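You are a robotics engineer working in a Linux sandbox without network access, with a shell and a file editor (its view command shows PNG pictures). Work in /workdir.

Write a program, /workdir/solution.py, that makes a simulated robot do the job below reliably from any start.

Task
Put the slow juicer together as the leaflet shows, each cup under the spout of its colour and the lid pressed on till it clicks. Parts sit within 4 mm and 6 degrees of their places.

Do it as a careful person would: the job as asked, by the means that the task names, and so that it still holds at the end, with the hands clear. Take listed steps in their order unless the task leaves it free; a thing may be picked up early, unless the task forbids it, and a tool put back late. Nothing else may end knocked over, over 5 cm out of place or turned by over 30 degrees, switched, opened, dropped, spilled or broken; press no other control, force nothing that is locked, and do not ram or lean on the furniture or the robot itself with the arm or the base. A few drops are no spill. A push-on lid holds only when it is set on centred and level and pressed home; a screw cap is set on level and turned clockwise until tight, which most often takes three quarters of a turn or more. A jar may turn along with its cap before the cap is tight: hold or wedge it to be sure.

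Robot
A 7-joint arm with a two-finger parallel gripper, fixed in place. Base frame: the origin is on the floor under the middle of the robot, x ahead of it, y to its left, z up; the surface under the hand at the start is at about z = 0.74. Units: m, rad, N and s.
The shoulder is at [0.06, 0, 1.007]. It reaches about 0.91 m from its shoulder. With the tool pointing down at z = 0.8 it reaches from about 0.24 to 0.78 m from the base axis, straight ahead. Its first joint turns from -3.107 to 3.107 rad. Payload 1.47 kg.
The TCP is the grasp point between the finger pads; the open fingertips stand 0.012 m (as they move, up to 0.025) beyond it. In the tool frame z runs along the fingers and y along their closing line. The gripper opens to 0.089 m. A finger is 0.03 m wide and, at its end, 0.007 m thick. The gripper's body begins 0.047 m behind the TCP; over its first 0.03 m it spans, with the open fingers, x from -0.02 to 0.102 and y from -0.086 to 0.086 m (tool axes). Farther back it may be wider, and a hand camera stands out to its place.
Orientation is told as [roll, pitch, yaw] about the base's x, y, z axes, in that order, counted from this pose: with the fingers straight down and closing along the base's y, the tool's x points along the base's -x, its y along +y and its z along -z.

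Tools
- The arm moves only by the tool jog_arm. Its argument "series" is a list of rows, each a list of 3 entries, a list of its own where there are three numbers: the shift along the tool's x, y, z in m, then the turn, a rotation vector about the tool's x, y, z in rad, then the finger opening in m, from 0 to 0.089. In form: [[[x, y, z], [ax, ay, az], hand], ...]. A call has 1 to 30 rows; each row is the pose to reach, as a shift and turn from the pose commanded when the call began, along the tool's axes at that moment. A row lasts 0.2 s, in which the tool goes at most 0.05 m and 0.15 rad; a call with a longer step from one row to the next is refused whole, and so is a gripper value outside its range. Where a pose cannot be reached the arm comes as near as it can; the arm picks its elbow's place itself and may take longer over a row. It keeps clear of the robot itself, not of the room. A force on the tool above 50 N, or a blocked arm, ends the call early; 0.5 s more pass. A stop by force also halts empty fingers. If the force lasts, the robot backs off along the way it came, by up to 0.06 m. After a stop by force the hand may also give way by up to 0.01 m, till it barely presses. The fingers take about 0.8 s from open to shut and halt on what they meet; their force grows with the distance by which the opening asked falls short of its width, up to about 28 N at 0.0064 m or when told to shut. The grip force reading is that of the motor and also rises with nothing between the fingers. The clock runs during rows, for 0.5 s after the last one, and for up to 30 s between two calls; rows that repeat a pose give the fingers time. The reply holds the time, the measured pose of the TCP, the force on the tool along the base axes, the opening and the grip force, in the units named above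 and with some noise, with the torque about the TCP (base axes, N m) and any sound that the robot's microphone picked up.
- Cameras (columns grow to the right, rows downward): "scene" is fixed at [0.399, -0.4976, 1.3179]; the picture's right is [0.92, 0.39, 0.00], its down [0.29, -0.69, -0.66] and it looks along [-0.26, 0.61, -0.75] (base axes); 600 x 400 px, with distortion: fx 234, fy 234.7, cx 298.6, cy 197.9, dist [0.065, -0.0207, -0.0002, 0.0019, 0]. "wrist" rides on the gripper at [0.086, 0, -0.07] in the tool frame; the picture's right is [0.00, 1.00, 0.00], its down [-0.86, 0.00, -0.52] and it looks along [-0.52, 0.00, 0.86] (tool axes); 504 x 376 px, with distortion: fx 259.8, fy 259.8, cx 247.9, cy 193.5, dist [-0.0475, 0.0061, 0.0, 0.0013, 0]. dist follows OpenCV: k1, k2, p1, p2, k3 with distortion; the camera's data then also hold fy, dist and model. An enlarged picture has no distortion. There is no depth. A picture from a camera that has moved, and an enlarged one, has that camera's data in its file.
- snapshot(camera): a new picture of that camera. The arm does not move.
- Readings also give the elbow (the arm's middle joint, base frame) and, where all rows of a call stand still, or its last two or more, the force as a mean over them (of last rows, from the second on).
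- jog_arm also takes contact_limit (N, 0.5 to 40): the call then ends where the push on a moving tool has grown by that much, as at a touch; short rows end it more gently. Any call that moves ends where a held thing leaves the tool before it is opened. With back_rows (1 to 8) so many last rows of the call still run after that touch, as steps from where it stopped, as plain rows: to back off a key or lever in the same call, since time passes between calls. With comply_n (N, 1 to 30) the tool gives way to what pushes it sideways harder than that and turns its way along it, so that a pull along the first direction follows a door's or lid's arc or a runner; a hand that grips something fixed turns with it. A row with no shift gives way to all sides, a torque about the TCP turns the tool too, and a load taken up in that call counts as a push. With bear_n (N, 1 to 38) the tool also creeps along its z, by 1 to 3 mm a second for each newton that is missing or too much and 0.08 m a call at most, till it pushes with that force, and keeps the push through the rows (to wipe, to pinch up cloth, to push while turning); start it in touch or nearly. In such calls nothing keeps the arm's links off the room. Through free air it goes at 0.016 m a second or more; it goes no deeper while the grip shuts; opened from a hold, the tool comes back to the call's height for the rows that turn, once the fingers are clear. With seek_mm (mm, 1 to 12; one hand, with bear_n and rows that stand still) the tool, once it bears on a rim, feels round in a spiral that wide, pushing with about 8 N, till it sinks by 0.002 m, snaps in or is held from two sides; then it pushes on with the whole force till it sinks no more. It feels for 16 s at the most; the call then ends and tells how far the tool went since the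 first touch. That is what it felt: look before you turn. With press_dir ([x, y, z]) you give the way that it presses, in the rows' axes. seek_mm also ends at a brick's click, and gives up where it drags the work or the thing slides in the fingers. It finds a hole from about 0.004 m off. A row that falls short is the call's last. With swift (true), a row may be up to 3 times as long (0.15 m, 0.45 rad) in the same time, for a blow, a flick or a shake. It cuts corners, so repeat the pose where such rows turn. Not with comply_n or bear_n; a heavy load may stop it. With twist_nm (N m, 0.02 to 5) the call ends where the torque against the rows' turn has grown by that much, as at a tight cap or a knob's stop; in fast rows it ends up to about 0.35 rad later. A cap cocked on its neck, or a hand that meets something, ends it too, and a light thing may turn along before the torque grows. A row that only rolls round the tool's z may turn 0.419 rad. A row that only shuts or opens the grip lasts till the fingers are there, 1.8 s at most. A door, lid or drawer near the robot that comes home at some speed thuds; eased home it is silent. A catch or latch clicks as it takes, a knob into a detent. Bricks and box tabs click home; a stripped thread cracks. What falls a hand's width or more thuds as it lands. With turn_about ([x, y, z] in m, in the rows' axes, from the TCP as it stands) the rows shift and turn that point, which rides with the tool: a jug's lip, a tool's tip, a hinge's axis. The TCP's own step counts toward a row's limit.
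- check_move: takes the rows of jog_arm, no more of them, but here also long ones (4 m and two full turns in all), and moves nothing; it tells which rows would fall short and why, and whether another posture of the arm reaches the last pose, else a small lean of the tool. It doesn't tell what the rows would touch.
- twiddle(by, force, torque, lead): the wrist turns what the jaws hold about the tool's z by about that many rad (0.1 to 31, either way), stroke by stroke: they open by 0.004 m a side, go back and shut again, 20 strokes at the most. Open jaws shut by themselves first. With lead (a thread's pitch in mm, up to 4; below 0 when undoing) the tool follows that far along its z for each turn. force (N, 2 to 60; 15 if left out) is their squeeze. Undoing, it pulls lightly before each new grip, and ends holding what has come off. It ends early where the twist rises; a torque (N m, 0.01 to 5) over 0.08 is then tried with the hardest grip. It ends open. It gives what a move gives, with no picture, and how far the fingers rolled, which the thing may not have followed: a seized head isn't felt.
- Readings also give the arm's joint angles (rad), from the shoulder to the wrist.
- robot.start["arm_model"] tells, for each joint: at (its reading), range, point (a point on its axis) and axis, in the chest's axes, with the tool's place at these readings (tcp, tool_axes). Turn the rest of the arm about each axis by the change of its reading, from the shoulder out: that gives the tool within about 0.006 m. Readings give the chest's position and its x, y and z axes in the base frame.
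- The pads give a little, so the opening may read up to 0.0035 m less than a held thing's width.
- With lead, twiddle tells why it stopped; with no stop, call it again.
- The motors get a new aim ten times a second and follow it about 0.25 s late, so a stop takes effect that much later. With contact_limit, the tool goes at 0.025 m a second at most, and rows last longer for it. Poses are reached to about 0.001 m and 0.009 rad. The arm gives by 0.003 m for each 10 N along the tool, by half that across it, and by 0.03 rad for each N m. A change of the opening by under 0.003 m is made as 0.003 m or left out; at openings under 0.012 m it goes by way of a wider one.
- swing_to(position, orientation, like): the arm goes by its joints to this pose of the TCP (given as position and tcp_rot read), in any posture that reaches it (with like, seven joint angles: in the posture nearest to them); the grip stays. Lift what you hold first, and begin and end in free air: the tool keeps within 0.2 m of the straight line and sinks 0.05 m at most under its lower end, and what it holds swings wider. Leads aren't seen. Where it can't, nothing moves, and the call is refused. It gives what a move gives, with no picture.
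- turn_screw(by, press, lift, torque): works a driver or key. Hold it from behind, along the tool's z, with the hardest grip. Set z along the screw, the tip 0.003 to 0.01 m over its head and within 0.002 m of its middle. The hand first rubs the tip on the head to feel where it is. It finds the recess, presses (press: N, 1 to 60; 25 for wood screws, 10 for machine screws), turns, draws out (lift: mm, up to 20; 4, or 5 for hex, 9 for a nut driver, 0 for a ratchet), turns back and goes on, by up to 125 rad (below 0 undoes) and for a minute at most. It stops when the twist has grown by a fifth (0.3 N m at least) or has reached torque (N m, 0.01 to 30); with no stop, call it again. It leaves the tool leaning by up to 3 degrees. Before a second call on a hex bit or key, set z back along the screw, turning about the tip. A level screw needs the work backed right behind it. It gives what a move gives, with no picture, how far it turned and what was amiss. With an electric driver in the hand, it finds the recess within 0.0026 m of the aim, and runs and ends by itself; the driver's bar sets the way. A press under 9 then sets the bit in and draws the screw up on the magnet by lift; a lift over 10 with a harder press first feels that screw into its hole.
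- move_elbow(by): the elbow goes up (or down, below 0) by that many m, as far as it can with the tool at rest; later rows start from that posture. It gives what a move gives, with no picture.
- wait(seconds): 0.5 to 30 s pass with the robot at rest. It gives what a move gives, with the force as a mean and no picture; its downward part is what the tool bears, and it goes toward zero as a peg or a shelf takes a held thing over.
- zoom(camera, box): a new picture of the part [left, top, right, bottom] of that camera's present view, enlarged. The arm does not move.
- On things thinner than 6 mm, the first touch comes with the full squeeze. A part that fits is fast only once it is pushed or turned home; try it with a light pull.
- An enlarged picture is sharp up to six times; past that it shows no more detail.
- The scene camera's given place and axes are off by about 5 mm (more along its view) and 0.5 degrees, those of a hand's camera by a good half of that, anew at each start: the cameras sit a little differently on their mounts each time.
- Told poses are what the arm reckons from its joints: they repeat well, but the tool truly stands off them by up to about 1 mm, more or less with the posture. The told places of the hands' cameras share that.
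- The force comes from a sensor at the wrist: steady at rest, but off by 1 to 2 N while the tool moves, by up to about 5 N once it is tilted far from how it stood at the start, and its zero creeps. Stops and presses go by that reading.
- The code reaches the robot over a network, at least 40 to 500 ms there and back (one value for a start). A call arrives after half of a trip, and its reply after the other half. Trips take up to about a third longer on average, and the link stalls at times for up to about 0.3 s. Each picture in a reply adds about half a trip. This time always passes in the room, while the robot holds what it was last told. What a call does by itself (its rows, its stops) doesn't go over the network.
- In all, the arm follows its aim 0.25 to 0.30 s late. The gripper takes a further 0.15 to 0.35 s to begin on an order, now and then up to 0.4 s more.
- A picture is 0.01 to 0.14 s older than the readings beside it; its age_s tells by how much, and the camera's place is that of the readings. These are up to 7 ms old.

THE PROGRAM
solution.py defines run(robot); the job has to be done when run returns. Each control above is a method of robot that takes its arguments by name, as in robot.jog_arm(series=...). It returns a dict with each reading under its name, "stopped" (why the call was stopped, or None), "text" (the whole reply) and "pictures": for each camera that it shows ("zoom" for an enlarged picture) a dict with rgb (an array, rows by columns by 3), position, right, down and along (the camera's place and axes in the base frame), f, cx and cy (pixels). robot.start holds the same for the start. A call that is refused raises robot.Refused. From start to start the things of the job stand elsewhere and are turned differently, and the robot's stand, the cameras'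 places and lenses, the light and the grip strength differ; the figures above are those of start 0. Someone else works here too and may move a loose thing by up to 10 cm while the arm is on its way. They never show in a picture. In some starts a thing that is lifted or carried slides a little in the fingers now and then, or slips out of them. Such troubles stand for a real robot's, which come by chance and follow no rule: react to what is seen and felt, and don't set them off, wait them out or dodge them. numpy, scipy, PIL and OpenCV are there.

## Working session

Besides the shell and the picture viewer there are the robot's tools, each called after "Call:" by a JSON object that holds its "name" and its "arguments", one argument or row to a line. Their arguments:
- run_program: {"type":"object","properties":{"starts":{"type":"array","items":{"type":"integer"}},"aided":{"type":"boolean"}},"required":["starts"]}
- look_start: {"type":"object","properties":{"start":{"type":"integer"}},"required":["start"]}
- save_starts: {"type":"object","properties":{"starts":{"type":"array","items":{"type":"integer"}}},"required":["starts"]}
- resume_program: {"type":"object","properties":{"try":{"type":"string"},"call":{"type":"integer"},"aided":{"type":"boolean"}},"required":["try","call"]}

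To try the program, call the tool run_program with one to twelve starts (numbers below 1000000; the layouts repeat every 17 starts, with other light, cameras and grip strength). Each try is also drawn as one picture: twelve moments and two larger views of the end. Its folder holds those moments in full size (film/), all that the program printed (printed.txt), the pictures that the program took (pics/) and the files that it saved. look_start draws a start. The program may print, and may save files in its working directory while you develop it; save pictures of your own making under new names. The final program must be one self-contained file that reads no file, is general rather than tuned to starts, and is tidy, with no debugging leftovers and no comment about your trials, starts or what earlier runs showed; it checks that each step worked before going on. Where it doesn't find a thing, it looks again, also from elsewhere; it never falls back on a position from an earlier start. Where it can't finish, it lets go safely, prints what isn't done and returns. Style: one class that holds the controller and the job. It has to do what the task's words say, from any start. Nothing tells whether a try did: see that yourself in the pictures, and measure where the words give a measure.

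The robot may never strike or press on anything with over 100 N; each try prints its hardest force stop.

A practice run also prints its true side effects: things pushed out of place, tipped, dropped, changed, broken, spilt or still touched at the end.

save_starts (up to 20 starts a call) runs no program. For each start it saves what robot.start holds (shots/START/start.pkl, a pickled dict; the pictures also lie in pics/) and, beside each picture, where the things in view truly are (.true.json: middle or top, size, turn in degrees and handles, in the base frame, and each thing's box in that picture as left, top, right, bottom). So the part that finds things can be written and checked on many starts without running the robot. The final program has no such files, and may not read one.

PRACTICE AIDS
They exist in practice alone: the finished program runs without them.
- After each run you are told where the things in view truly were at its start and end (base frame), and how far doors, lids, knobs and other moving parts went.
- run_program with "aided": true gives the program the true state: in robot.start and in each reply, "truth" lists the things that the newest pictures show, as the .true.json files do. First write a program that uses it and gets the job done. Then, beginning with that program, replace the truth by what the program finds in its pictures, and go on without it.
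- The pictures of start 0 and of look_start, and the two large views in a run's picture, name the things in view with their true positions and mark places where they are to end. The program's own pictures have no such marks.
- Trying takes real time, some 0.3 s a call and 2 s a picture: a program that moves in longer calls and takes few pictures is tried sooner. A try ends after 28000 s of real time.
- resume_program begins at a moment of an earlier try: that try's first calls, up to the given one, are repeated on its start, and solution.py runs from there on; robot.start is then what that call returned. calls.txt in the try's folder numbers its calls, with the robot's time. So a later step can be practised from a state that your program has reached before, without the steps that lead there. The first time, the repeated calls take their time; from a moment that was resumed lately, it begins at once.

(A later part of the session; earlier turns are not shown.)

Call:
{"name": "run_program", "arguments": {
  "starts": [119,120,121,122,123,124,125,126,127,128,129,130],
  "aided": true
}}

```text
start 119: the program ran to its end; ended at 639 s after 339 calls; force stops 0; side effects: none; picture: runs/024_start119/film.png
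truly, at the start (base frame, m): juicer motor base middle [0.498, 0.16, 0.823], turned -90.0 degrees; juice cup middle [0.378, 0.033, 0.787], turned 112.0 degrees; pulp cup middle [0.379, 0.38, 0.792], turned -90.0 degrees; juicing bowl middle [0.496, 0.44, 0.774], turned -90.0 degrees; wiper cage middle [0.404, 0.566, 0.779], turned -90.0 degrees; strainer basket middle [0.505, -0.072, 0.786], turned -90.0 degrees; auger middle [0.391, -0.147, 0.79], turned -90.0 degrees; pusher middle [0.37, -0.261, 0.789], turned -24.0 degrees; feed chute lid middle [0.493, -0.232, 0.807], turned -90.0 degrees; grey drying tray middle [0.453, 0.48, 0.746], turned -90.0 degrees
truly, at the end (base frame, m): juicer motor base middle [0.498, 0.16, 0.823], turned -90.0 degrees; juice cup middle [0.499, 0.058, 0.799], turned 71.0 degrees; pulp cup middle [0.497, 0.263, 0.799], turned -92.0 degrees; juicing bowl middle [0.498, 0.161, 0.904], turned -90.0 degrees; wiper cage middle [0.497, 0.162, 0.913], turned -151.0 degrees; strainer basket middle [0.498, 0.161, 0.92], turned -70.0 degrees; auger middle [0.498, 0.16, 0.928], turned -31.0 degrees; pusher middle [0.497, 0.161, 1.026], turned 32.0 degrees; feed chute lid middle [0.498, 0.161, 0.985], turned -39.0 degrees

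start 120: the program ran to its end; ended at 471 s after 259 calls; force stops 0; side effects: none; picture: runs/024_start120/film.png
truly, at the start (base frame, m): juicer motor base middle [0.345, 0.43, 0.823], turned -45.0 degrees; juice cup middle [0.318, 0.237, 0.787], turned -21.0 degrees; pulp cup middle [0.157, 0.417, 0.787], turned 36.0 degrees; juicing bowl middle [0.146, 0.626, 0.774], turned -45.0 degrees; wiper cage middle [-0.008, 0.651, 0.779], turned -45.0 degrees; strainer basket middle [0.536, 0.274, 0.786], turned -64.0 degrees; auger middle [0.501, 0.125, 0.79], turned -39.0 degrees; pusher middle [0.559, 0.05, 0.789], turned -97.0 degrees; feed chute lid middle [0.632, 0.15, 0.807], turned -39.0 degrees; white drying tray middle [0.551, 0.164, 0.746], turned -39.0 degrees
truly, at the end (base frame, m): juicer motor base middle [0.345, 0.43, 0.823], turned -45.0 degrees; juice cup middle [0.417, 0.359, 0.799], turned -95.0 degrees; pulp cup middle [0.272, 0.501, 0.799], turned 16.0 degrees; juicing bowl middle [0.344, 0.43, 0.904], turned -45.0 degrees; wiper cage middle [0.345, 0.429, 0.913], turned -105.0 degrees; strainer basket middle [0.345, 0.429, 0.92], turned -43.0 degrees; auger middle [0.345, 0.43, 0.928], turned 14.0 degrees; pusher middle [0.343, 0.431, 1.026], turned -52.0 degrees; feed chute lid middle [0.344, 0.43, 0.985], turned 6.0 degrees

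start 121: the program ran to its end; ended at 525 s after 261 calls; force stops 0; side effects: none; picture: runs/024_start121/film.png
truly, at the start (base frame, m): juicer motor base middle [0.391, 0.391, 0.823], turned -50.0 degrees; juice cup middle [0.367, 0.214, 0.787], turned 92.0 degrees; pulp cup middle [0.126, 0.469, 0.792], turned 52.0 degrees; juicing bowl middle [0.181, 0.591, 0.774], turned -45.0 degrees; wiper cage middle [0.027, 0.615, 0.779], turned -45.0 degrees; strainer basket middle [0.559, 0.22, 0.786], turned -42.0 degrees; auger middle [0.538, 0.085, 0.79], turned -42.0 degrees; pusher middle [0.603, 0.005, 0.789], turned -42.0 degrees; feed chute lid middle [0.67, 0.104, 0.807], turned -42.0 degrees; grey drying tray middle [0.122, 0.589, 0.746], turned -45.0 degrees
truly, at the end (base frame, m): juicer motor base middle [0.391, 0.391, 0.823], turned -50.0 degrees; juice cup middle [0.455, 0.313, 0.799], turned 23.0 degrees; pulp cup middle [0.325, 0.469, 0.799], turned 142.0 degrees; juicing bowl middle [0.39, 0.39, 0.904], turned -50.0 degrees; wiper cage middle [0.391, 0.391, 0.913], turned -111.0 degrees; strainer basket middle [0.39, 0.391, 0.92], turned -22.0 degrees; auger middle [0.391, 0.391, 0.928], turned 12.0 degrees; pusher middle [0.39, 0.391, 1.026], turned 8.0 degrees; feed chute lid middle [0.39, 0.39, 0.985], turned -2.0 degrees

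start 122: the program ran to its end; ended at 531 s after 288 calls; force stops 0; side effects: none; picture: runs/024_start122/film.png
truly, at the start (base frame, m): juicer motor base middle [0.389, 0.385, 0.823], turned -170.0 degrees; juice cup middle [0.449, 0.163, 0.792], turned -45.0 degrees; pulp cup middle [0.141, 0.484, 0.792], turned -134.0 degrees; juicing bowl middle [0.181, 0.591, 0.774], turned -45.0 degrees; wiper cage middle [0.027, 0.615, 0.779], turned -45.0 degrees; strainer basket middle [0.549, 0.235, 0.786], turned -45.0 degrees; auger middle [0.522, 0.102, 0.79], turned -45.0 degrees; pusher middle [0.6, -0.002, 0.789], turned -66.0 degrees; feed chute lid middle [0.654, 0.114, 0.807], turned -45.0 degrees; white drying tray middle [0.575, 0.136, 0.746], turned -45.0 degrees
truly, at the end (base frame, m): juicer motor base middle [0.389, 0.385, 0.823], turned -170.0 degrees; juice cup middle [0.289, 0.367, 0.799], turned 45.0 degrees; pulp cup middle [0.489, 0.401, 0.799], turned -145.0 degrees; juicing bowl middle [0.389, 0.384, 0.904], turned -170.0 degrees; wiper cage middle [0.39, 0.384, 0.913], turned -111.0 degrees; strainer basket middle [0.39, 0.385, 0.92], turned -23.0 degrees; auger middle [0.389, 0.384, 0.928], turned 10.0 degrees; pusher middle [0.388, 0.385, 1.026], turned -16.0 degrees; feed chute lid middle [0.389, 0.384, 0.985], turned -6.0 degrees

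start 123: the program ran to its end; ended at 511 s after 292 calls; force stops 0; side effects: none; picture: runs/024_start123/film.png
truly, at the start (base frame, m): juicer motor base middle [0.438, 0.391, 0.823], turned -50.0 degrees; juice cup middle [0.528, 0.175, 0.792], turned -48.0 degrees; pulp cup middle [0.185, 0.488, 0.792], turned 32.0 degrees; juicing bowl middle [0.252, 0.591, 0.774], turned -45.0 degrees; wiper cage middle [0.098, 0.615, 0.779], turned -45.0 degrees; strainer basket middle [0.632, 0.242, 0.786], turned -48.0 degrees; auger middle [0.598, 0.11, 0.79], turned -48.0 degrees; pusher middle [0.436, 0.211, 0.784], turned -139.0 degrees; feed chute lid middle [0.73, 0.115, 0.807], turned -48.0 degrees; grey drying tray middle [0.193, 0.589, 0.746], turned -45.0 degrees
truly, at the end (base frame, m): juicer motor base middle [0.437, 0.392, 0.823], turned -50.0 degrees; juice cup middle [0.502, 0.314, 0.799], turned -89.0 degrees; pulp cup middle [0.453, 0.647, 0.768], turned 104.0 degrees; juicing bowl middle [0.437, 0.392, 0.904], turned -51.0 degrees; wiper cage middle [0.436, 0.392, 0.913], turned -111.0 degrees; strainer basket middle [0.437, 0.391, 0.92], turned -27.0 degrees; auger middle [0.436, 0.391, 0.928], turned -49.0 degrees; pusher middle [0.438, 0.391, 1.026], turned -108.0 degrees; feed chute lid middle [0.437, 0.392, 0.985], turned -8.0 degrees
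Stopped: the pulp cup is out of reach. Not done: pulp cup

start 124: the program ran to its end; ended at 654 s after 306 calls; force stops 0; side effects: none; picture: runs/024_start124/film.png
truly, at the start (base frame, m): juicer motor base middle [0.598, 0.174, 0.823], turned -92.0 degrees; juice cup middle [0.492, -0.033, 0.792], turned -93.0 degrees; pulp cup middle [0.467, 0.278, 0.787], turned 136.0 degrees; juicing bowl middle [0.596, 0.44, 0.774], turned -90.0 degrees; wiper cage middle [0.504, 0.566, 0.779], turned -90.0 degrees; strainer basket middle [0.613, -0.059, 0.786], turned -93.0 degrees; auger middle [0.496, -0.128, 0.79], turned -93.0 degrees; pusher middle [0.461, -0.256, 0.789], turned -114.0 degrees; feed chute lid middle [0.594, -0.218, 0.807], turned -93.0 degrees; white drying tray middle [0.557, -0.144, 0.746], turned -93.0 degrees
truly, at the end (base frame, m): juicer motor base middle [0.598, 0.174, 0.823], turned -92.0 degrees; juice cup middle [0.595, 0.072, 0.799], turned 146.0 degrees; pulp cup middle [0.6, 0.275, 0.799], turned 134.0 degrees; juicing bowl middle [0.597, 0.174, 0.904], turned -92.0 degrees; wiper cage middle [0.596, 0.175, 0.913], turned -154.0 degrees; strainer basket middle [0.598, 0.174, 0.92], turned -63.0 degrees; auger middle [0.597, 0.174, 0.928], turned -32.0 degrees; pusher middle [0.597, 0.175, 1.026], turned -84.0 degrees; feed chute lid middle [0.597, 0.174, 0.985], turned -54.0 degrees

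start 125: the program ran to its end; ended at 143 s after 67 calls; force stops 0; side effects: none; picture: runs/024_start125/film.png
truly, at the start (base frame, m): juicer motor base middle [0.51, 0.383, 0.823], turned -122.0 degrees; juice cup middle [0.567, 0.215, 0.792], turned -47.0 degrees; pulp cup middle [0.301, 0.416, 0.787], turned 23.0 degrees; juicing bowl middle [0.287, 0.626, 0.774], turned -45.0 degrees; wiper cage middle [0.133, 0.651, 0.779], turned -45.0 degrees; strainer basket middle [0.685, 0.293, 0.786], turned 16.0 degrees; auger middle [0.637, 0.15, 0.79], turned -47.0 degrees; pusher middle [0.717, 0.041, 0.789], turned 39.0 degrees; feed chute lid middle [0.769, 0.157, 0.807], turned -47.0 degrees; white drying tray middle [0.691, 0.183, 0.746], turned -47.0 degrees
truly, at the end (base frame, m): juicer motor base middle [0.51, 0.383, 0.823], turned -122.0 degrees; juice cup middle [0.455, 0.296, 0.799], turned -109.0 degrees; pulp cup middle [0.301, 0.416, 0.787], turned 23.0 degrees; juicing bowl middle [0.287, 0.626, 0.774], turned -45.0 degrees; wiper cage middle [0.133, 0.651, 0.779], turned -45.0 degrees; strainer basket middle [0.685, 0.293, 0.786], turned 16.0 degrees; auger middle [0.637, 0.15, 0.79], turned -47.0 degrees; pusher middle [0.717, 0.041, 0.789], turned 39.0 degrees; feed chute lid middle [0.769, 0.157, 0.807], turned -47.0 degrees
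Stopped: the pulp cup is out of reach. Not done: pulp cup, bowl, cage, strainer, auger, lid, pusher

start 126: the program ran to its end; ended at 550 s after 278 calls; force stops 0; side effects: none; picture: runs/024_start126/film.png
truly, at the start (base frame, m): juicer motor base middle [0.356, 0.303, 0.823], turned 113.0 degrees; juice cup middle [0.504, 0.132, 0.792], turned -42.0 degrees; pulp cup middle [0.176, 0.431, 0.792], turned -45.0 degrees; juicing bowl middle [0.216, 0.556, 0.774], turned -45.0 degrees; wiper cage middle [0.062, 0.58, 0.779], turned -45.0 degrees; strainer basket middle [0.6, 0.21, 0.786], turned -42.0 degrees; auger middle [0.58, 0.075, 0.79], turned -42.0 degrees; pusher middle [0.655, -0.023, 0.789], turned 3.0 degrees; feed chute lid middle [0.711, 0.095, 0.807], turned -42.0 degrees; grey drying tray middle [0.158, 0.554, 0.746], turned -45.0 degrees
truly, at the end (base frame, m): juicer motor base middle [0.356, 0.303, 0.823], turned 113.0 degrees; juice cup middle [0.315, 0.397, 0.799], turned 61.0 degrees; pulp cup middle [0.395, 0.209, 0.799], turned -112.0 degrees; juicing bowl middle [0.355, 0.304, 0.904], turned 112.0 degrees; wiper cage middle [0.356, 0.302, 0.913], turned -67.0 degrees; strainer basket middle [0.356, 0.303, 0.92], turned -11.0 degrees; auger middle [0.355, 0.303, 0.928], turned -6.0 degrees; pusher middle [0.354, 0.303, 1.026], turned 46.0 degrees; feed chute lid middle [0.355, 0.304, 0.985], turned -9.0 degrees

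start 127: the program ran to its end; ended at 457 s after 264 calls; force stops 0; side effects: none; picture: runs/024_start127/film.png
truly, at the start (base frame, m): juicer motor base middle [0.548, 0.16, 0.823], turned -90.0 degrees; juice cup middle [0.417, 0.031, 0.787], turned 87.0 degrees; pulp cup middle [0.405, 0.292, 0.787], turned 50.0 degrees; juicing bowl middle [0.546, 0.44, 0.774], turned -90.0 degrees; wiper cage middle [0.454, 0.566, 0.779], turned -90.0 degrees; strainer basket middle [0.553, -0.087, 0.786], turned -173.0 degrees; auger middle [0.455, -0.163, 0.79], turned -91.0 degrees; pusher middle [0.438, -0.263, 0.789], turned -91.0 degrees; feed chute lid middle [0.556, -0.248, 0.807], turned -91.0 degrees; white drying tray middle [0.517, -0.176, 0.746], turned -91.0 degrees
truly, at the end (base frame, m): juicer motor base middle [0.548, 0.16, 0.823], turned -90.0 degrees; juice cup middle [0.547, 0.058, 0.799], turned 7.0 degrees; pulp cup middle [0.547, 0.262, 0.799], turned 50.0 degrees; juicing bowl middle [0.548, 0.161, 0.904], turned -91.0 degrees; wiper cage middle [0.548, 0.161, 0.913], turned -150.0 degrees; strainer basket middle [0.548, 0.16, 0.92], turned -142.0 degrees; auger middle [0.548, 0.16, 0.928], turned -30.0 degrees; pusher middle [0.547, 0.161, 1.026], turned -40.0 degrees; feed chute lid middle [0.548, 0.161, 0.985], turned -40.0 degrees

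start 128: the program ran to its end; ended at 476 s after 257 calls; force stops 0; side effects: none; picture: runs/024_start128/film.png
truly, at the start (base frame, m): juicer motor base middle [0.421, 0.453, 0.823], turned 41.0 degrees; juice cup middle [0.435, 0.26, 0.787], turned -91.0 degrees; pulp cup middle [0.211, 0.537, 0.792], turned -45.0 degrees; juicing bowl middle [0.252, 0.662, 0.774], turned -45.0 degrees; wiper cage middle [0.098, 0.686, 0.779], turned -45.0 degrees; strainer basket middle [0.631, 0.294, 0.786], turned -45.0 degrees; auger middle [0.603, 0.161, 0.79], turned -45.0 degrees; pusher middle [0.663, 0.078, 0.789], turned -45.0 degrees; feed chute lid middle [0.735, 0.172, 0.807], turned -45.0 degrees
truly, at the end (base frame, m): juicer motor base middle [0.421, 0.453, 0.823], turned 41.0 degrees; juice cup middle [0.497, 0.521, 0.799], turned -90.0 degrees; pulp cup middle [0.344, 0.386, 0.799], turned 126.0 degrees; juicing bowl middle [0.421, 0.453, 0.904], turned 42.0 degrees; wiper cage middle [0.421, 0.452, 0.913], turned -77.0 degrees; strainer basket middle [0.421, 0.454, 0.92], turned -13.0 degrees; auger middle [0.42, 0.454, 0.928], turned -18.0 degrees; pusher middle [0.42, 0.454, 1.026], turned -34.0 degrees; feed chute lid middle [0.421, 0.453, 0.985], turned 17.0 degrees

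start 129: the program ran to its end; ended at 703 s after 319 calls; force stops 0; side effects: none; picture: runs/024_start129/film.png
truly, at the start (base frame, m): juicer motor base middle [0.32, 0.54, 0.823], turned 48.0 degrees; juice cup middle [0.339, 0.329, 0.787], turned -157.0 degrees; pulp cup middle [0.086, 0.594, 0.792], turned -115.0 degrees; juicing bowl middle [0.157, 0.703, 0.774], turned -49.0 degrees; wiper cage middle [0.005, 0.738, 0.779], turned -49.0 degrees; strainer basket middle [0.514, 0.342, 0.786], turned -45.0 degrees; auger middle [0.478, 0.24, 0.79], turned 35.0 degrees; pusher middle [0.547, 0.125, 0.789], turned -45.0 degrees; feed chute lid middle [0.619, 0.22, 0.807], turned -45.0 degrees
truly, at the end (base frame, m): juicer motor base middle [0.32, 0.54, 0.823], turned 48.0 degrees; juice cup middle [0.388, 0.616, 0.799], turned -150.0 degrees; pulp cup middle [0.25, 0.464, 0.799], turned -18.0 degrees; juicing bowl middle [0.319, 0.54, 0.904], turned 48.0 degrees; wiper cage middle [0.319, 0.54, 0.913], turned -134.0 degrees; strainer basket middle [0.319, 0.539, 0.92], turned -14.0 degrees; auger middle [0.32, 0.54, 0.928], turned 107.0 degrees; pusher middle [0.318, 0.54, 1.026], turned 33.0 degrees; feed chute lid middle [0.319, 0.54, 0.985], turned 2.0 degrees

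start 130: the program ran to its end; ended at 512 s after 259 calls; force stops 0; side effects: none; picture: runs/024_start130/film.png
truly, at the start (base frame, m): juicer motor base middle [0.336, 0.436, 0.823], turned -47.0 degrees; juice cup middle [0.431, 0.223, 0.792], turned 161.0 degrees; pulp cup middle [0.148, 0.399, 0.787], turned 76.0 degrees; juicing bowl middle [0.146, 0.626, 0.774], turned -45.0 degrees; wiper cage middle [-0.008, 0.651, 0.779], turned -45.0 degrees; strainer basket middle [0.511, 0.286, 0.786], turned -47.0 degrees; auger middle [0.478, 0.153, 0.79], turned -47.0 degrees; pusher middle [0.534, 0.068, 0.789], turned -47.0 degrees; feed chute lid middle [0.61, 0.16, 0.807], turned -47.0 degrees; white drying tray middle [0.532, 0.186, 0.746], turned -47.0 degrees
truly, at the end (base frame, m): juicer motor base middle [0.336, 0.436, 0.823], turned -47.0 degrees; juice cup middle [0.404, 0.362, 0.799], turned 54.0 degrees; pulp cup middle [0.265, 0.511, 0.799], turned 119.0 degrees; juicing bowl middle [0.335, 0.436, 0.904], turned -47.0 degrees; wiper cage middle [0.334, 0.435, 0.913], turned -107.0 degrees; strainer basket middle [0.335, 0.436, 0.92], turned -28.0 degrees; auger middle [0.336, 0.436, 0.928], turned 12.0 degrees; pusher middle [0.335, 0.436, 1.026], turned 6.0 degrees; feed chute lid middle [0.335, 0.436, 0.985], turned -4.0 degrees
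```

```bash
cd /workdir && python dev/ev2.py 024 40; grep -h "^levels .*cup" runs/024*/log.txt | head -40 | tr '\n' ';'; echo; for d in runs/024*; do grep -hE "^(confirm|is_seated) (juice|pulp)" $d/log.txt | tail -2 | cut -c1-75; done
```

```text
== 024_start119 339  | confi#42 juice cup q0.81 e7 t178/0; SLIP#122 z[0.5069, 0.396, 0.8532]; searc#135 q0.88 e3 t0/0; confi#144 q1.16 e0 t0/0; confi#144 q0.96 e7 t180/0; plan cage 0/0; still#147 q1.25 e0 t0/0; still#150 q1.19 e0 t0/0; is_se#166 q1.1 e1 t0/0; SLIP#272 z[0.3705, -0.2609, 0.8727]; searc#285 q0.94 e4 t4/0; confi#294 q1.57 e1 t0/0; confi#294 q0.44 e16 t176/0; plan pusher 0/0; still#297 q1.41 e1 t0/0; still#300 q1.37 e1 t0/0; is_se#318 q1.05 e1 t0/0 
== 024_start120 259  |  
== 024_start121 261  |  
== 024_start122 288  | still#82 bowl q0.21 e40 t0/0; confi#102 bowl q1.09 e7 t180/0; plan bowl 0/0; still#105 q1.12 e3 t0/0; still#108 q1.03 e3 t0/0; is_se#124 q1.08 e4 t0/0; confi#277 juice cup q1.26 e5 t0/0; confi#286 pulp cup q1.04 e5 t0/0 
== 024_start123 292 Stopped: the pulp cup is out of reach. Not done: p | plan pulp cup -20/7; still#263 q1.25 e3 t0/0; still#266 q1.03 e3 t0/0; SLIP#268 z[0.3692, 0.473, 1.0131]; searc#281 q0.59 e3 t90/89; confi#290 q0.65 e4 t90/89; confi#290 q0.65 e5 t90/89; plan pulp cup 70/1012 
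== 024_start124 306  | still#77 bowl q0.44 e11 t0/0; plan bowl 0/0; still#100 q1.24 e0 t0/0; still#103 q1.19 e0 t0/0; stop#115; check#116 q0.89 e8 t1/0; left bowl 6.6; stop#120; left bowl 6.2; stop#125; left bowl 6.0; stop#131; left bowl 10.2; is_se#141 q1.07 e0 t0/0 
== 024_start125 67 Stopped: the pulp cup is out of reach. Not done: p | searc#33 pulp cup q0.5 e258 t24/0; confi#42 pulp cup q0.44 e257 t24/0; confi#42 pulp cup q0.72 e257 t160/0 
== 024_start126 278  | still#125 strainer q0.09 e61 t0/1; confi#145 strainer q0.27 e16 t175/0; plan strainer 0/0; still#148 q1.17 e0 t0/0; still#151 q0.9 e0 t0/0; is_se#168 q1.05 e1 t0/0 
== 024_start127 264  |  
== 024_start128 257  |  
== 024_start129 319  | #39 ['out of reach, approached as far as the arm can: row 1 (row 1: the arm is stretched; sho; still#78 bowl q0.27 e30 t0/0; plan bowl 0/0; still#101 q1.42 e1 t0/0; still#104 q1.33 e2 t0/0; stop#115; is_se#120 q1.0 e2 t0/0; SLIP#181 z[0.4365, 0.3785, 0.8772]; searc#194 q0.62 e5 t14/15; confi#203 q1.21 e2 t16/15; confi#203 q0.56 e8 t173/15; plan auger 5/0; still#206 q1.4 e1 t15/15; still#209 q1.17 e2 t15/15; check#213 q0.84 e2 t8/9; stop#221; stop#227; is_se#232 q1.38 e1 t0/0 
== 024_start130 259  |  
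levels juice cup [ 41.  76. 114.];levels pulp cup [36. 85. 85.];levels juice cup [65. 84. 84.];levels pulp cup [40. 45. 58.];levels juice cup [ 66.  86. 116.];levels pulp cup [36. 84. 84.];levels juice cup [ 34. 184. 184.];levels pulp cup [ 86. 166. 183.];levels juice cup [ 34. 109. 109.];levels pulp cup [35. 84. 84.];levels pulp cup [257. 257. 257.];levels juice cup [ 36. 110. 110.];levels pulp cup [ 41. 188. 188.];levels juice cup [36. 39. 39.];levels juice cup [ 36. 183. 183.];levels pulp cup [ 36. 183. 183.];levels juice cup [65. 85. 85.];levels pulp cup [41. 45. 55.];levels juice cup [ 42. 189. 189.];levels pulp cup [ 37.  49. 109.];levels juice cup [ 42.  84. 189.];levels pulp cup [37. 40. 40.];levels juice cup [108. 108. 108.];levels pulp cup [41. 45. 56.];
confirm juice cup #328 q 1.20 d [ 0.3 -0.6  1. ] [-0.1 -0.   0. ] at [0.498
confirm pulp cup #337 q 1.03 d [-0.5  0.   1.3] [ 0.2 -0.   0. ] at [0.4968
confirm juice cup #248 q 0.87 d [-1.8 -0.7  0.2] [-0.4 -0.  -0. ] at [0.415
confirm pulp cup #257 q 0.78 d [ 0.4 -1.2  1. ] [0.3 0.2 0. ] at [0.2721 0.
confirm juice cup #250 q 1.07 d [-0.5 -0.6 -0.3] [-0.1 -0.2 -0. ] at [0.455
confirm pulp cup #259 q 0.97 d [ 1.1 -0.9  0.1] [ 0.1 -0.   0. ] at [0.3254
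confirm juice cup #277 q 1.26 d [-0.6 -1.4  1.6] [-0.2 -0.1  0. ] at [0.287
confirm pulp cup #286 q 1.04 d [-2.  -0.7  0.9] [-0.2  0.  -0. ] at [0.4874
confirm pulp cup #290 q 0.65 d [-1.1 -2.3  1.7] [-0.5  0.1 -0. ] at [0.4514
confirm pulp cup #290 q 0.65 d [ 1.2 -3.1  2. ] [-1.2  0.5 -0. ] at [0.4527
confirm juice cup #295 q 0.86 d [-1.3 -0.4  0.7] [-0.4  0.   0. ] at [0.593
confirm pulp cup #304 q 0.81 d [-0.3 -1.6  0.8] [0.6 0.1 0. ] at [0.5992 0.
confirm pulp cup #42 q 0.72 d [ 1.9  0.1 -2.5] [-4.1  0.5 -0. ] at [0.5513 
is_seated juice cup #64 q 1.25 d [-0.6 -1.1  0.4] [-0.4 -0.4  0. ] at [0.45
confirm juice cup #267 q 0.84 d [-0.9 -0.2  1.3] [ 0.3 -0.6  0. ] at [0.314
confirm pulp cup #276 q 0.73 d [-1.5 -1.4  1.3] [ 0.3  0.  -0. ] at [0.3935
confirm juice cup #253 q 1.09 d [-0.4 -1.  -1. ] [ 0.2 -0.2 -0. ] at [0.546
confirm pulp cup #262 q 1.00 d [ 0.  -1.1 -0.2] [ 0.1 -0.1 -0. ] at [0.5476
confirm juice cup #246 q 1.01 d [-0.4  0.5  0.2] [ 0.1  0.1 -0. ] at [0.497
confirm pulp cup #255 q 1.08 d [0.8 0.3 0. ] [-0.  -0.1  0. ] at [0.345  0.
confirm juice cup #308 q 0.81 d [-0.2  1.9 -0.2] [-0.1 -0.1 -0. ] at [0.387
confirm pulp cup #317 q 0.93 d [-1.6 -0.8 -1.1] [ 0.   0.2 -0. ] at [0.2492
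confirm juice cup #248 q 1.15 d [-0.1  0.3 -0.6] [ 0.  -0.2 -0. ] at [0.404
confirm pulp cup #257 q 0.93 d [-0.3 -0.8 -0.3] [-0.  -0.1 -0. ] at [0.2655
```

View /workdir/runs/024_start123/film.png

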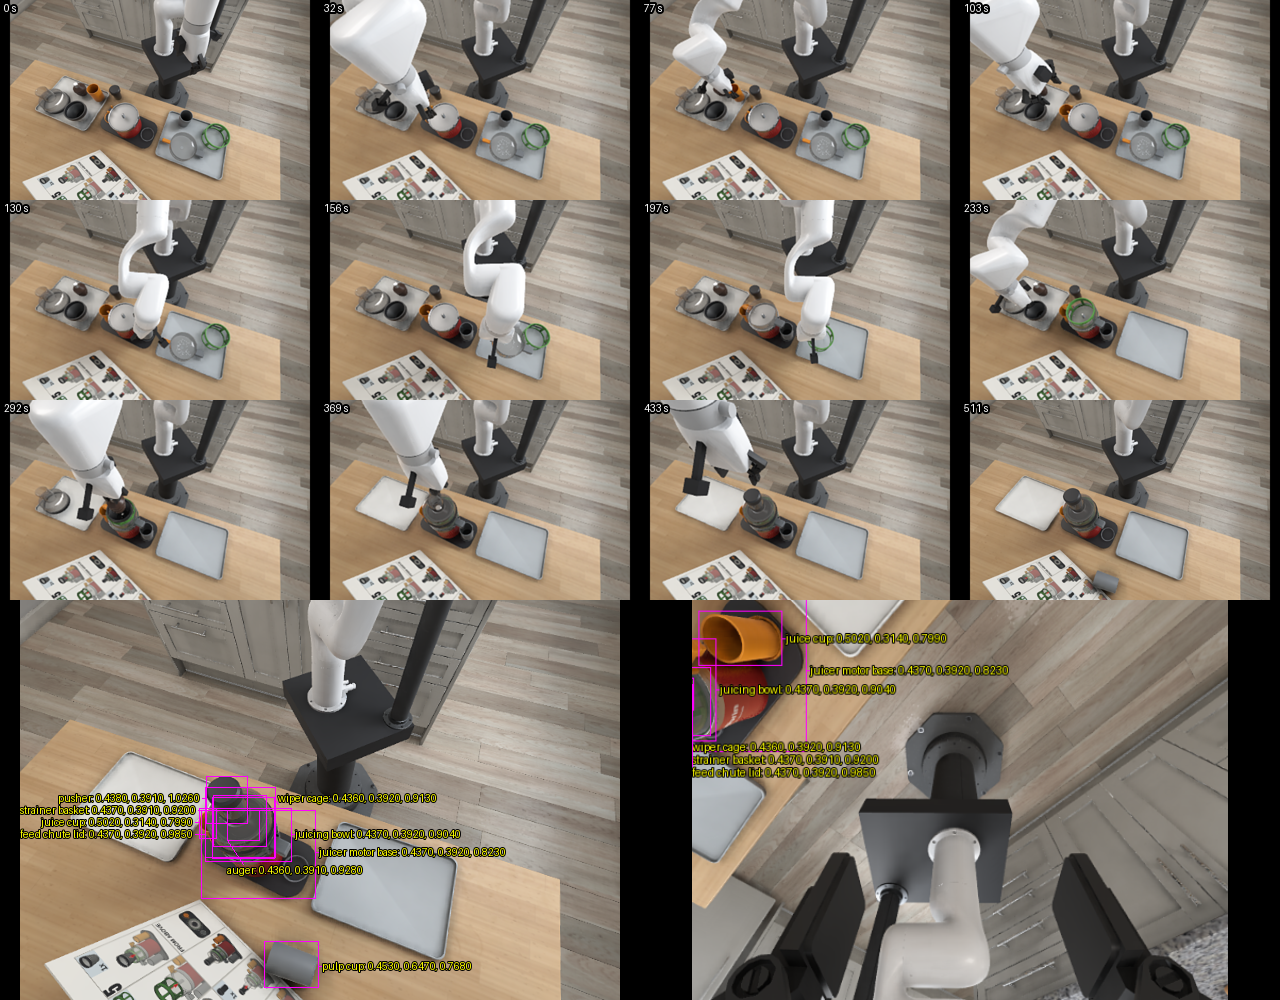

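```bash
cd /workdir && grep -nE "^(confirm|plan|levels|still)" runs/024_start123/log.txt | tail -14 | cut -c1-170; echo; grep -vE "^  #" runs/024_start125/log.txt | cut -c1-170 | head -24; echo; awk '/^still_there bowl #100/,/^is_seated bowl/' runs/024_start124/log.txt | cut -c1-200 | sed -e 's/ q \[.*\] \[/ [/' | head -70
```

```text
203:levels lid [ 35. 183. 257.]
241:plan pusher 0 0.0 0.0 0.0
245:still_there pusher #219 q 1.31 d [ 1.6 -2.4 -1.2] [0.2 0.2 0. ] at [0.4365 0.2111 0.7858] err [0.5 0.1 1.8] ttilt 0 tyaw -139.0 yaw 0.0 tilt 0.3 0.96
248:still_there pusher #222 q 1.23 d [ 0.5  0.1 -0.2] [ 0.2 -0.  -0. ] at [0.4369 0.2113 0.7855] err [0.9 0.3 1.5] ttilt 0 tyaw -139.0 yaw 0.0 tilt 0.2 0.76
250:levels pusher [ 48. 337. 337.]
277:confirm juice cup #251 q 0.72 d [0.3 1.3 1.1] [ 0.1 -0.3  0. ] at [0.5024 0.3137 0.8026] err [-0.6  1.7  3.6] ttilt 0 tyaw -89.0 yaw -50.7 tilt 0.3 0.72
284:confirm pulp cup #260 q 0.69 d [-2.9 -2.1  0.5] [-0. -0.  0.] at [0.3701 0.468  0.802 ] err [-1.9 -1.   3. ] ttilt 0 tyaw 98.0 yaw -50.7 tilt 0.0 0.99
285:plan pulp cup 0 -20.0 7.3 0.0
288:still_there pulp cup #263 q 1.25 d [ 1.3  3.4 -0.6] [0.  0.5 0. ] at [0.3716 0.471  0.8014] err [-0.4  2.   2.4] ttilt 0 tyaw 98.0 yaw -50.7 tilt 0.5 0.96
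291:still_there pulp cup #266 q 1.03 d [ 0.5 -0.7 -0.4] [ 0.2  0.  -0. ] at [0.3719 0.4705 0.801 ] err [-0.1  1.5  2. ] ttilt 0 tyaw 98.0 yaw -50.7 tilt 0.2 0.96
293:levels pulp cup [257. 257. 257.]
312:confirm pulp cup #290 q 0.65 d [-1.1 -2.3  1.7] [-0.5  0.1 -0. ] at [0.4514 0.6463 0.7718] err [-1.6 -0.7  3.8] ttilt 89 tyaw 104.0 yaw 149.0 tilt 90.3 0.7
313:confirm pulp cup #290 q 0.65 d [ 1.2 -3.1  2. ] [-1.2  0.5 -0. ] at [0.4527 0.6444 0.7717] err [-0.3 -2.6  3.7] ttilt 89 tyaw 104.0 yaw -39.6 tilt 90.3 0.68
315:plan pulp cup 0 70.0 1012.4 0.0

search base #12 q 0.95 d [0. 0. 0.] [-0. -0. -0.] at [0.5118 0.3797 0.8244] err [ 1.8 -3.3  1.4] ttilt 0 tyaw -122.0 yaw -121.8 tilt 0.1
calibrate base #24 q 1.23 d [-2.2  3.  -0.8] [ 0.  0. -0.] at [0.5095 0.3828 0.8236] err [-0.5 -0.2  0.6] ttilt 0 tyaw -122.0 yaw -121.8 tilt 0.0
search juice cup #24 q 0.80 d [0. 0. 0.] [ 0. -0. -0.] at [0.5676 0.2142 0.7918] err [ 0.6 -0.8 -0.2] ttilt 0 tyaw -47.0 yaw 0.1 tilt 0.2
search cage #24 q 0.88 d [0. 0. 0.] [-0.  0. -0.] at [0.1338 0.6512 0.7761] err [ 0.8  0.2 -2.9] ttilt 0 tyaw -45.0 yaw 14.6 tilt 0.3
search strainer #24 q 0.82 d [0. 0. 0.] [-0. -0.  0.] at [0.6863 0.292  0.7853] err [ 1.3 -1.  -0.7] ttilt 0 tyaw 16.0 yaw 0.0 tilt 0.1
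search lid #24 q 0.83 d [0. 0. 0.] [ 0.  0. -0.] at [0.7697 0.156  0.8066] err [ 0.7 -1.  -0.4] ttilt 0 tyaw -47.0 yaw -0.0 tilt 0.3
search bowl #24 q 0.84 d [0. 0. 0.] [-0.  0.  0.] at [0.2877 0.6269 0.7735] err [ 0.7  0.9 -0.5] ttilt 0 tyaw -45.0 yaw -45.8 tilt 0.1
search auger #24 q 0.78 d [0. 0. 0.] [0. 0. 0.] at [0.6371 0.1497 0.7891] err [ 0.1 -0.3 -0.9] ttilt 0 tyaw -47.0 yaw -0.0 tilt 0.3
search pusher #24 q 0.70 d [0. 0. 0.] [ 0.  0. -0.] at [0.7175 0.0409 0.7889] err [ 0.5 -0.1 -0.1] ttilt 0 tyaw 39.0 yaw -0.0 tilt 0.2
search pulp cup #24 q 0.39 d [0. 0. 0.] [-0.  0. -0.] at [0.4528 0.3021 0.7841] err [ 151.8 -113.9   -2.9] ttilt 0 tyaw 23.0 yaw -0.0 tilt 0.6
search pulp cup #33 q 0.50 d [0. 0. 0.] [-0. -0. -0.] at [0.5523 0.4717 0.7998] err [251.3  55.7  12.8] ttilt 0 tyaw 23.0 yaw -118.8 tilt 24.4
confirm pulp cup #42 q 0.44 d [-0.2  0.1 -4. ] [-0.2 -0.1 -0. ] at [0.5522 0.4718 0.7958] err [251.2  55.8   8.8] ttilt 0 tyaw 23.0 yaw -118.8 tilt 24.2 0.96
confirm pulp cup #42 q 0.72 d [ 1.9  0.1 -2.5] [-4.1  0.5 -0. ] at [0.5513 0.4731 0.7959] err [250.3  57.1   8.9] ttilt 0 tyaw 23.0 yaw -118.9 tilt 159.7 0.99
likeness pulp cup [0.57]
plan juice cup 0 -20.0 1.9 0.0
still_there juice cup #45 q 1.27 d [-0.5  0.7  1. ] [-0.  -0.2  0. ] at [0.5667 0.2149 0.7928] err [-0.3 -0.1  0.8] ttilt 0 tyaw -47.0 yaw 0.1 tilt 0.2 0.96
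still_there juice cup #48 q 1.22 d [ 0.1 -0.2 -0.1] [-0.1 -0.2  0. ] at [0.5669 0.2148 0.7928] err [-0.1 -0.2  0.8] ttilt 0 tyaw -47.0 yaw 0.1 tilt 0.2 0.96
levels juice cup [36. 39. 39.]
check_grip juice cup #52 q 1.15 d [-0.2  0.3  0.1] [-0. -0. -0.] at [0.5558 0.2208 0.8285] err [-0.2 -0.2  0.5] ttilt 0 tyaw -52.0 yaw -4.8 tilt 0.6 0.96
check_grip juice cup #55 q 1.01 d [ 0.3 -0.7  0.1] [-0.1 -0.  -0. ] at [0.4374 0.2665 0.8326] err [ 0.4 -0.5  0.6] ttilt 0 tyaw -109.0 yaw -62.0 tilt 0.3 0.96
check_grip juice cup #57 q 1.06 d [-0.4  0.1  0.4] [0.1 0.2 0. ] at [0.4371 0.2651 0.822 ] err [ 0.1 -0.9  1. ] ttilt 0 tyaw -109.0 yaw -61.9 tilt 0.2 0.96
check_grip juice cup #60 q 1.03 d [-0.1  0.2 -0.3] [-0.   0.1  0. ] at [0.4556 0.296  0.8002] err [ 0.6 -1.   1.2] ttilt 0 tyaw -109.0 yaw -61.4 tilt 0.1 0.96
left juice cup 0.1
is_seated juice cup #64 q 1.25 d [-0.6 -1.1  0.4] [-0.4 -0.4  0. ] at [0.4552 0.2954 0.8006] err [ 0.2 -0.6  1.6] ttilt 0 tyaw -109.0 yaw -61.8 tilt 0.6 0.93

still_there bowl #100 q 1.24 d [0.9 0.5 0.1] [0.1 0.  0.4] at [0.5828 0.4671 0.7742] err [-0.2  0.1  0.2] ttilt 0 tyaw -90.0 yaw -89.8 tilt 0.1 0.96
  #101 jog 9 {'contact_limit': 8} t 247.9 [0.6108, 0.4188, 0.8428] [-0.002, 0.004, -2.616] F [0.0, 0.2, -0.3] T [-0.04, 0.0, 0.01] g 0.0274 0.1 q [0.0, 0.99, 0.13] 
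  #102 jog 16 {'contact_limit': 5} t 252.0 [0.6113, 0.4191, 0.7999] [-0.002, 0.004, -2.616] F [0.0, 0.0, -0.2] T [0.0, 0.01, 0.01] g 0.0274 0.1 q [0.01, 1.03, 0.13] 
still_there bowl #103 q 1.19 d [ 0.2  0.2 -0.1] [-0.2 -0.  -0.1] at [0.5832 0.4674 0.7741] err [0.2 0.4 0.1] ttilt 0 tyaw -90.0 yaw -90.0 tilt 0.2 0.95
  #104 jog 2  t 254.3 [0.6114, 0.4191, 0.8] [-0.002, 0.004, -2.616] F [0.1, 0.1, -0.1] T [-0.01, 0.05, -0.02] g 0.0053 26.6 q [0.01, 1.03, 0.13] 
levels bowl [ 94. 183. 183.]
  #105 jog 10  t 257.3 [0.611, 0.4195, 0.9308] [0.002, 0.003, -2.614] F [-0.2, 0.0, -1.8] T [-0.1, -0.07, 0.0] g 0.0053 27.4 q [0.01, 0.75, 0.13] 
  #106 jog 8  t 259.8 [0.6317, 0.3248, 0.9307] [-0.004, 0.002, -2.623] F [0.0, 0.3, -1.9] T [-0.14, -0.03, 0.0] g 0.0053 27.1 q [0.0, 1.14, -0.0] 
check_grip bowl #107 q 1.25 d [ 0.3 -0.4 -0.4] [-0.1 -0.2 -0.2] at [0.6041 0.373  0.9045] err [-0.9 -0.  -0.5] ttilt 0 tyaw -91.0 yaw -90.6 tilt 0.5 0.5
  #108 jog 5  t 262.4 [0.6315, 0.3248, 0.9829] [-0.004, 0.0, -2.623] F [0.0, -0.1, -1.9] T [-0.1, -0.05, 0.0] g 0.0053 27.2 q [0.0, 0.98, -0.0] 
  #109 jog 16  t 266.5 [0.6237, 0.1261, 0.9832] [0.001, 0.009, -2.647] F [0.0, 0.0, -1.9] T [-0.11, -0.03, 0.01] g 0.0053 26.5 q [-0.06, 1.54, -0.29] 
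check_grip bowl #110 q 0.86 d [ 0.3  0.1 -0.4] [ 0.1 -0.1 -0. ] at [0.5977 0.1751 0.9564] err [-0.3  0.1 -0.6] ttilt 1 tyaw -93.0 yaw -92.0 tilt 0.3 0.5
  #111 jog 2 {'contact_limit': 5} t 268.4 [0.6236, 0.126, 0.9789] [-0.003, 0.012, -2.639] F [0.0, -0.3, -2.0] T [-0.07, -0.04, 0.01] g 0.0053 27.1 q [-0.05, 1.56, -0.3] 
check_grip bowl #112 q 0.96 d [-0.1 -0.2  0.4] [-0.  -0.   0.1] at [0.5971 0.1747 0.9526] err [-0.9  0.7 -0.4] ttilt 1 tyaw -92.0 yaw -91.5 tilt 0.2 0.5
  #113 jog 4  t 270.7 [0.6231, 0.1269, 0.9683] [-0.003, 0.012, -2.639] F [-0.2, 0.0, -1.7] T [-0.1, -0.07, 0.01] g 0.0053 26.7 q [-0.05, 1.58, -0.3] 
  #114 jog 2  t 272.0 [0.6239, 0.1257, 0.9671] [-0.009, 0.009, -2.639] F [0.0, 0.4, -1.8] T [-0.16, -0.04, 0.01] g 0.0053 27.0 q [-0.05, 1.57, -0.3] 
  #115 jog 20 {'contact_limit': 4} t 276.7 [0.6236, 0.1263, 0.9353] [-0.005, 0.007, -2.642] F [0.1, 0.1, 0.0] T [-0.1, -0.01, 0.01] g 0.0053 26.9 ['stopped in row 19: the force o
check_grip bowl #116 q 0.89 d [ 3.  -0.   1.7] [-0.8 -0.3 -1.7] at [0.6005 0.1752 0.9108] err [3.5 0.2 6.8] ttilt 0 tyaw -92.0 yaw -93.4 tilt 1.0 0.5
left bowl 6.6
  #117 jog 10 {'contact_limit': 5} t 280.2 [0.621, 0.1262, 0.9776] [0.0, 0.024, -2.616] F [0.1, -0.3, -2.1] T [-0.06, -0.03, 0.0] g 0.0053 27.4 q [-0.04, 1.59, -0.32] 
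check_grip bowl #118 q 0.93 d [-2.1 -0.8 -6.1] [0.7 0.1 1.4] at [0.5947 0.1737 0.9468] err [ 0.7 -0.3  0.8] ttilt 1 tyaw -91.0 yaw -90.4 tilt 0.7 0.5
  #119 jog 3  t 282.3 [0.6237, 0.1268, 0.9717] [-0.005, 0.012, -2.637] F [0.1, 0.2, -1.6] T [-0.14, -0.03, 0.01] g 0.0053 27.2 q [-0.05, 1.57, -0.3] 
  #120 jog 20 {'contact_limit': 4} t 287.1 [0.624, 0.1269, 0.9395] [-0.004, 0.01, -2.636] F [-0.3, -0.8, -1.8] T [-0.11, 0.03, 0.05] g 0.0053 26.8 ['stopped in row 20: the force 
check_grip bowl #121 q 0.74 d [ 0.3 -0.   1.6] [-0.4  0.2 -0.3] at [0.5987 0.1747 0.9105] err [ 0.7 -0.3  2.5] ttilt 0 tyaw -92.0 yaw -91.9 tilt 0.4 0.5
left bowl 6.2
  #122 jog 10 {'contact_limit': 5} t 290.6 [0.6229, 0.1271, 0.9821] [-0.005, 0.019, -2.628] F [-0.1, 0.1, -2.1] T [-0.12, -0.05, 0.0] g 0.0053 27.3 q [-0.04, 1.56, -0.31] 
check_grip bowl #123 q 0.97 d [-0.8  0.7 -2.9] [ 0.3 -0.   0.4] at [0.5964 0.1756 0.9503] err [-0.6 -0.4  0.3] ttilt 1 tyaw -92.0 yaw -91.0 tilt 0.4 0.5
  #124 jog 3  t 292.7 [0.6228, 0.1274, 0.9724] [-0.002, 0.019, -2.637] F [0.0, 0.0, -2.0] T [-0.1, -0.04, 0.01] g 0.0053 27.0 q [-0.04, 1.58, -0.3] 
  #125 jog 20 {'contact_limit': 4} t 297.7 [0.6238, 0.1265, 0.9384] [-0.002, 0.007, -2.637] F [0.4, -1.0, -1.9] T [-0.1, -0.07, 0.01] g 0.0053 26.6 ['stopped in row 20: the force
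check_grip bowl #126 q 0.74 d [ 0.6 -0.2  3.9] [-0.5  0.1 -0.8] at [0.5984 0.1747 0.9103] err [ 0.4 -0.3  3.3] ttilt 0 tyaw -92.0 yaw -92.3 tilt 0.8 0.5
left bowl 6.0
  #127 jog 10 {'contact_limit': 5} t 301.2 [0.623, 0.127, 0.9818] [-0.002, 0.026, -2.629] F [-0.1, 0.0, -2.3] T [-0.1, -0.05, 0.0] g 0.0053 27.2 q [-0.04, 1.57, -0.31] 
check_grip bowl #128 q 1.00 d [-0.4  0.1 -3.8] [ 0.5 -0.   0.7] at [0.597  0.1753 0.9499] err [-0.   0.3 -0.1] ttilt 1 tyaw -92.0 yaw -91.2 tilt 0.8 0.5
  #129 jog 3  t 303.4 [0.6219, 0.1265, 0.973] [-0.003, 0.014, -2.628] F [0.1, 0.3, -1.9] T [-0.15, -0.02, 0.01] g 0.0053 26.4 q [-0.04, 1.58, -0.31] 
  #130 jog 2  t 304.7 [0.6224, 0.1263, 0.9724] [-0.007, 0.011, -2.641] F [0.1, 0.2, -1.8] T [-0.13, -0.02, 0.0] g 0.0053 27.6 q [-0.04, 1.57, -0.3] 
  #131 jog 20 {'contact_limit': 4} t 308.7 [0.6223, 0.1263, 0.9451] [-0.002, 0.01, -2.643] F [1.7, -0.5, -2.2] T [-0.17, -0.1, -0.04] g 0.0053 27.2 ['stopped in row 16: the forc
check_grip bowl #132 q 0.83 d [0.  0.1 1. ] [ 0.   0.1 -0.2] at [0.5965 0.1748 0.9142] err [ 0.5 -0.2  0.2] ttilt 0 tyaw -92.0 yaw -92.2 tilt 0.1 0.5
left bowl 10.2
  #133 jog 9 {'contact_limit': 5} t 312.0 [0.6221, 0.1272, 0.9846] [0.0, 0.011, -2.633] F [-0.1, 0.2, -1.9] T [-0.14, -0.06, 0.0] g 0.0053 26.8 q [-0.04, 1.55, -0.3] 
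check_grip bowl #134 q 1.05 d [-0.1 -0.2 -1.2] [ 0.  -0.2  0.1] at [0.5958 0.1753 0.9524] err [-0.2  0.3 -0.6] ttilt 1 tyaw -92.0 yaw -91.5 tilt 0.4 0.5
  #135 jog 4  t 314.4 [0.6237, 0.1253, 0.9731] [-0.009, 0.016, -2.634] F [0.3, 0.2, -1.7] T [-0.14, 0.0, 0.01] g 0.0053 26.4 q [-0.03, 1.57, -0.3] 
  #136 jog 20 {'contact_limit': 4} t 319.2 [0.6238, 0.125, 0.9359] [-0.002, 0.009, -2.635] F [0.6, 0.6, -1.9] T [-0.13, -0.02, -0.01] g 0.0053 26.4 q [-0.03, 1.64, -0.3] 
check_grip bowl #137 q 0.89 d [ 0.  -0.2 -0.9] [ 0.6 -0.2  0.9] at [0.5972 0.1731 0.9029] err [ 0.2  0.1 -1.1] ttilt 0 tyaw -92.0 yaw -90.7 tilt 0.7 0.5
left bowl -0.6
  #138 jog 2  t 321.6 [0.6238, 0.1253, 0.9362] [-0.005, 0.009, -2.632] F [0.1, 0.2, -0.1] T [-0.04, 0.02, 0.0] g 0.027 0.0 q [-0.03, 1.64, -0.3] 
  #139 jog 6  t 323.7 [0.6235, 0.125, 0.976] [-0.005, 0.009, -2.632] F [-0.1, 0.2, -0.4] T [-0.05, -0.01, 0.0] g 0.027 0.0 q [-0.03, 1.56, -0.3] 
  #140 jog 3  t 325.2 [0.6236, 0.1252, 1.0161] [-0.005, 0.009, -2.632] F [-0.1, 0.4, 0.0] T [-0.08, 0.0, 0.01] g 0.027 0.1 q [-0.03, 1.46, -0.3] 
is_seated bowl #141 q 1.07 d [-0.1 -1.8 -0.3] [ 0.3 -0.4  0.3] at [0.597  0.1734 0.9038] err [-0.   0.4 -0.2] ttilt 0 tyaw -92.0 yaw -91.3 tilt 0.4 0.96
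```

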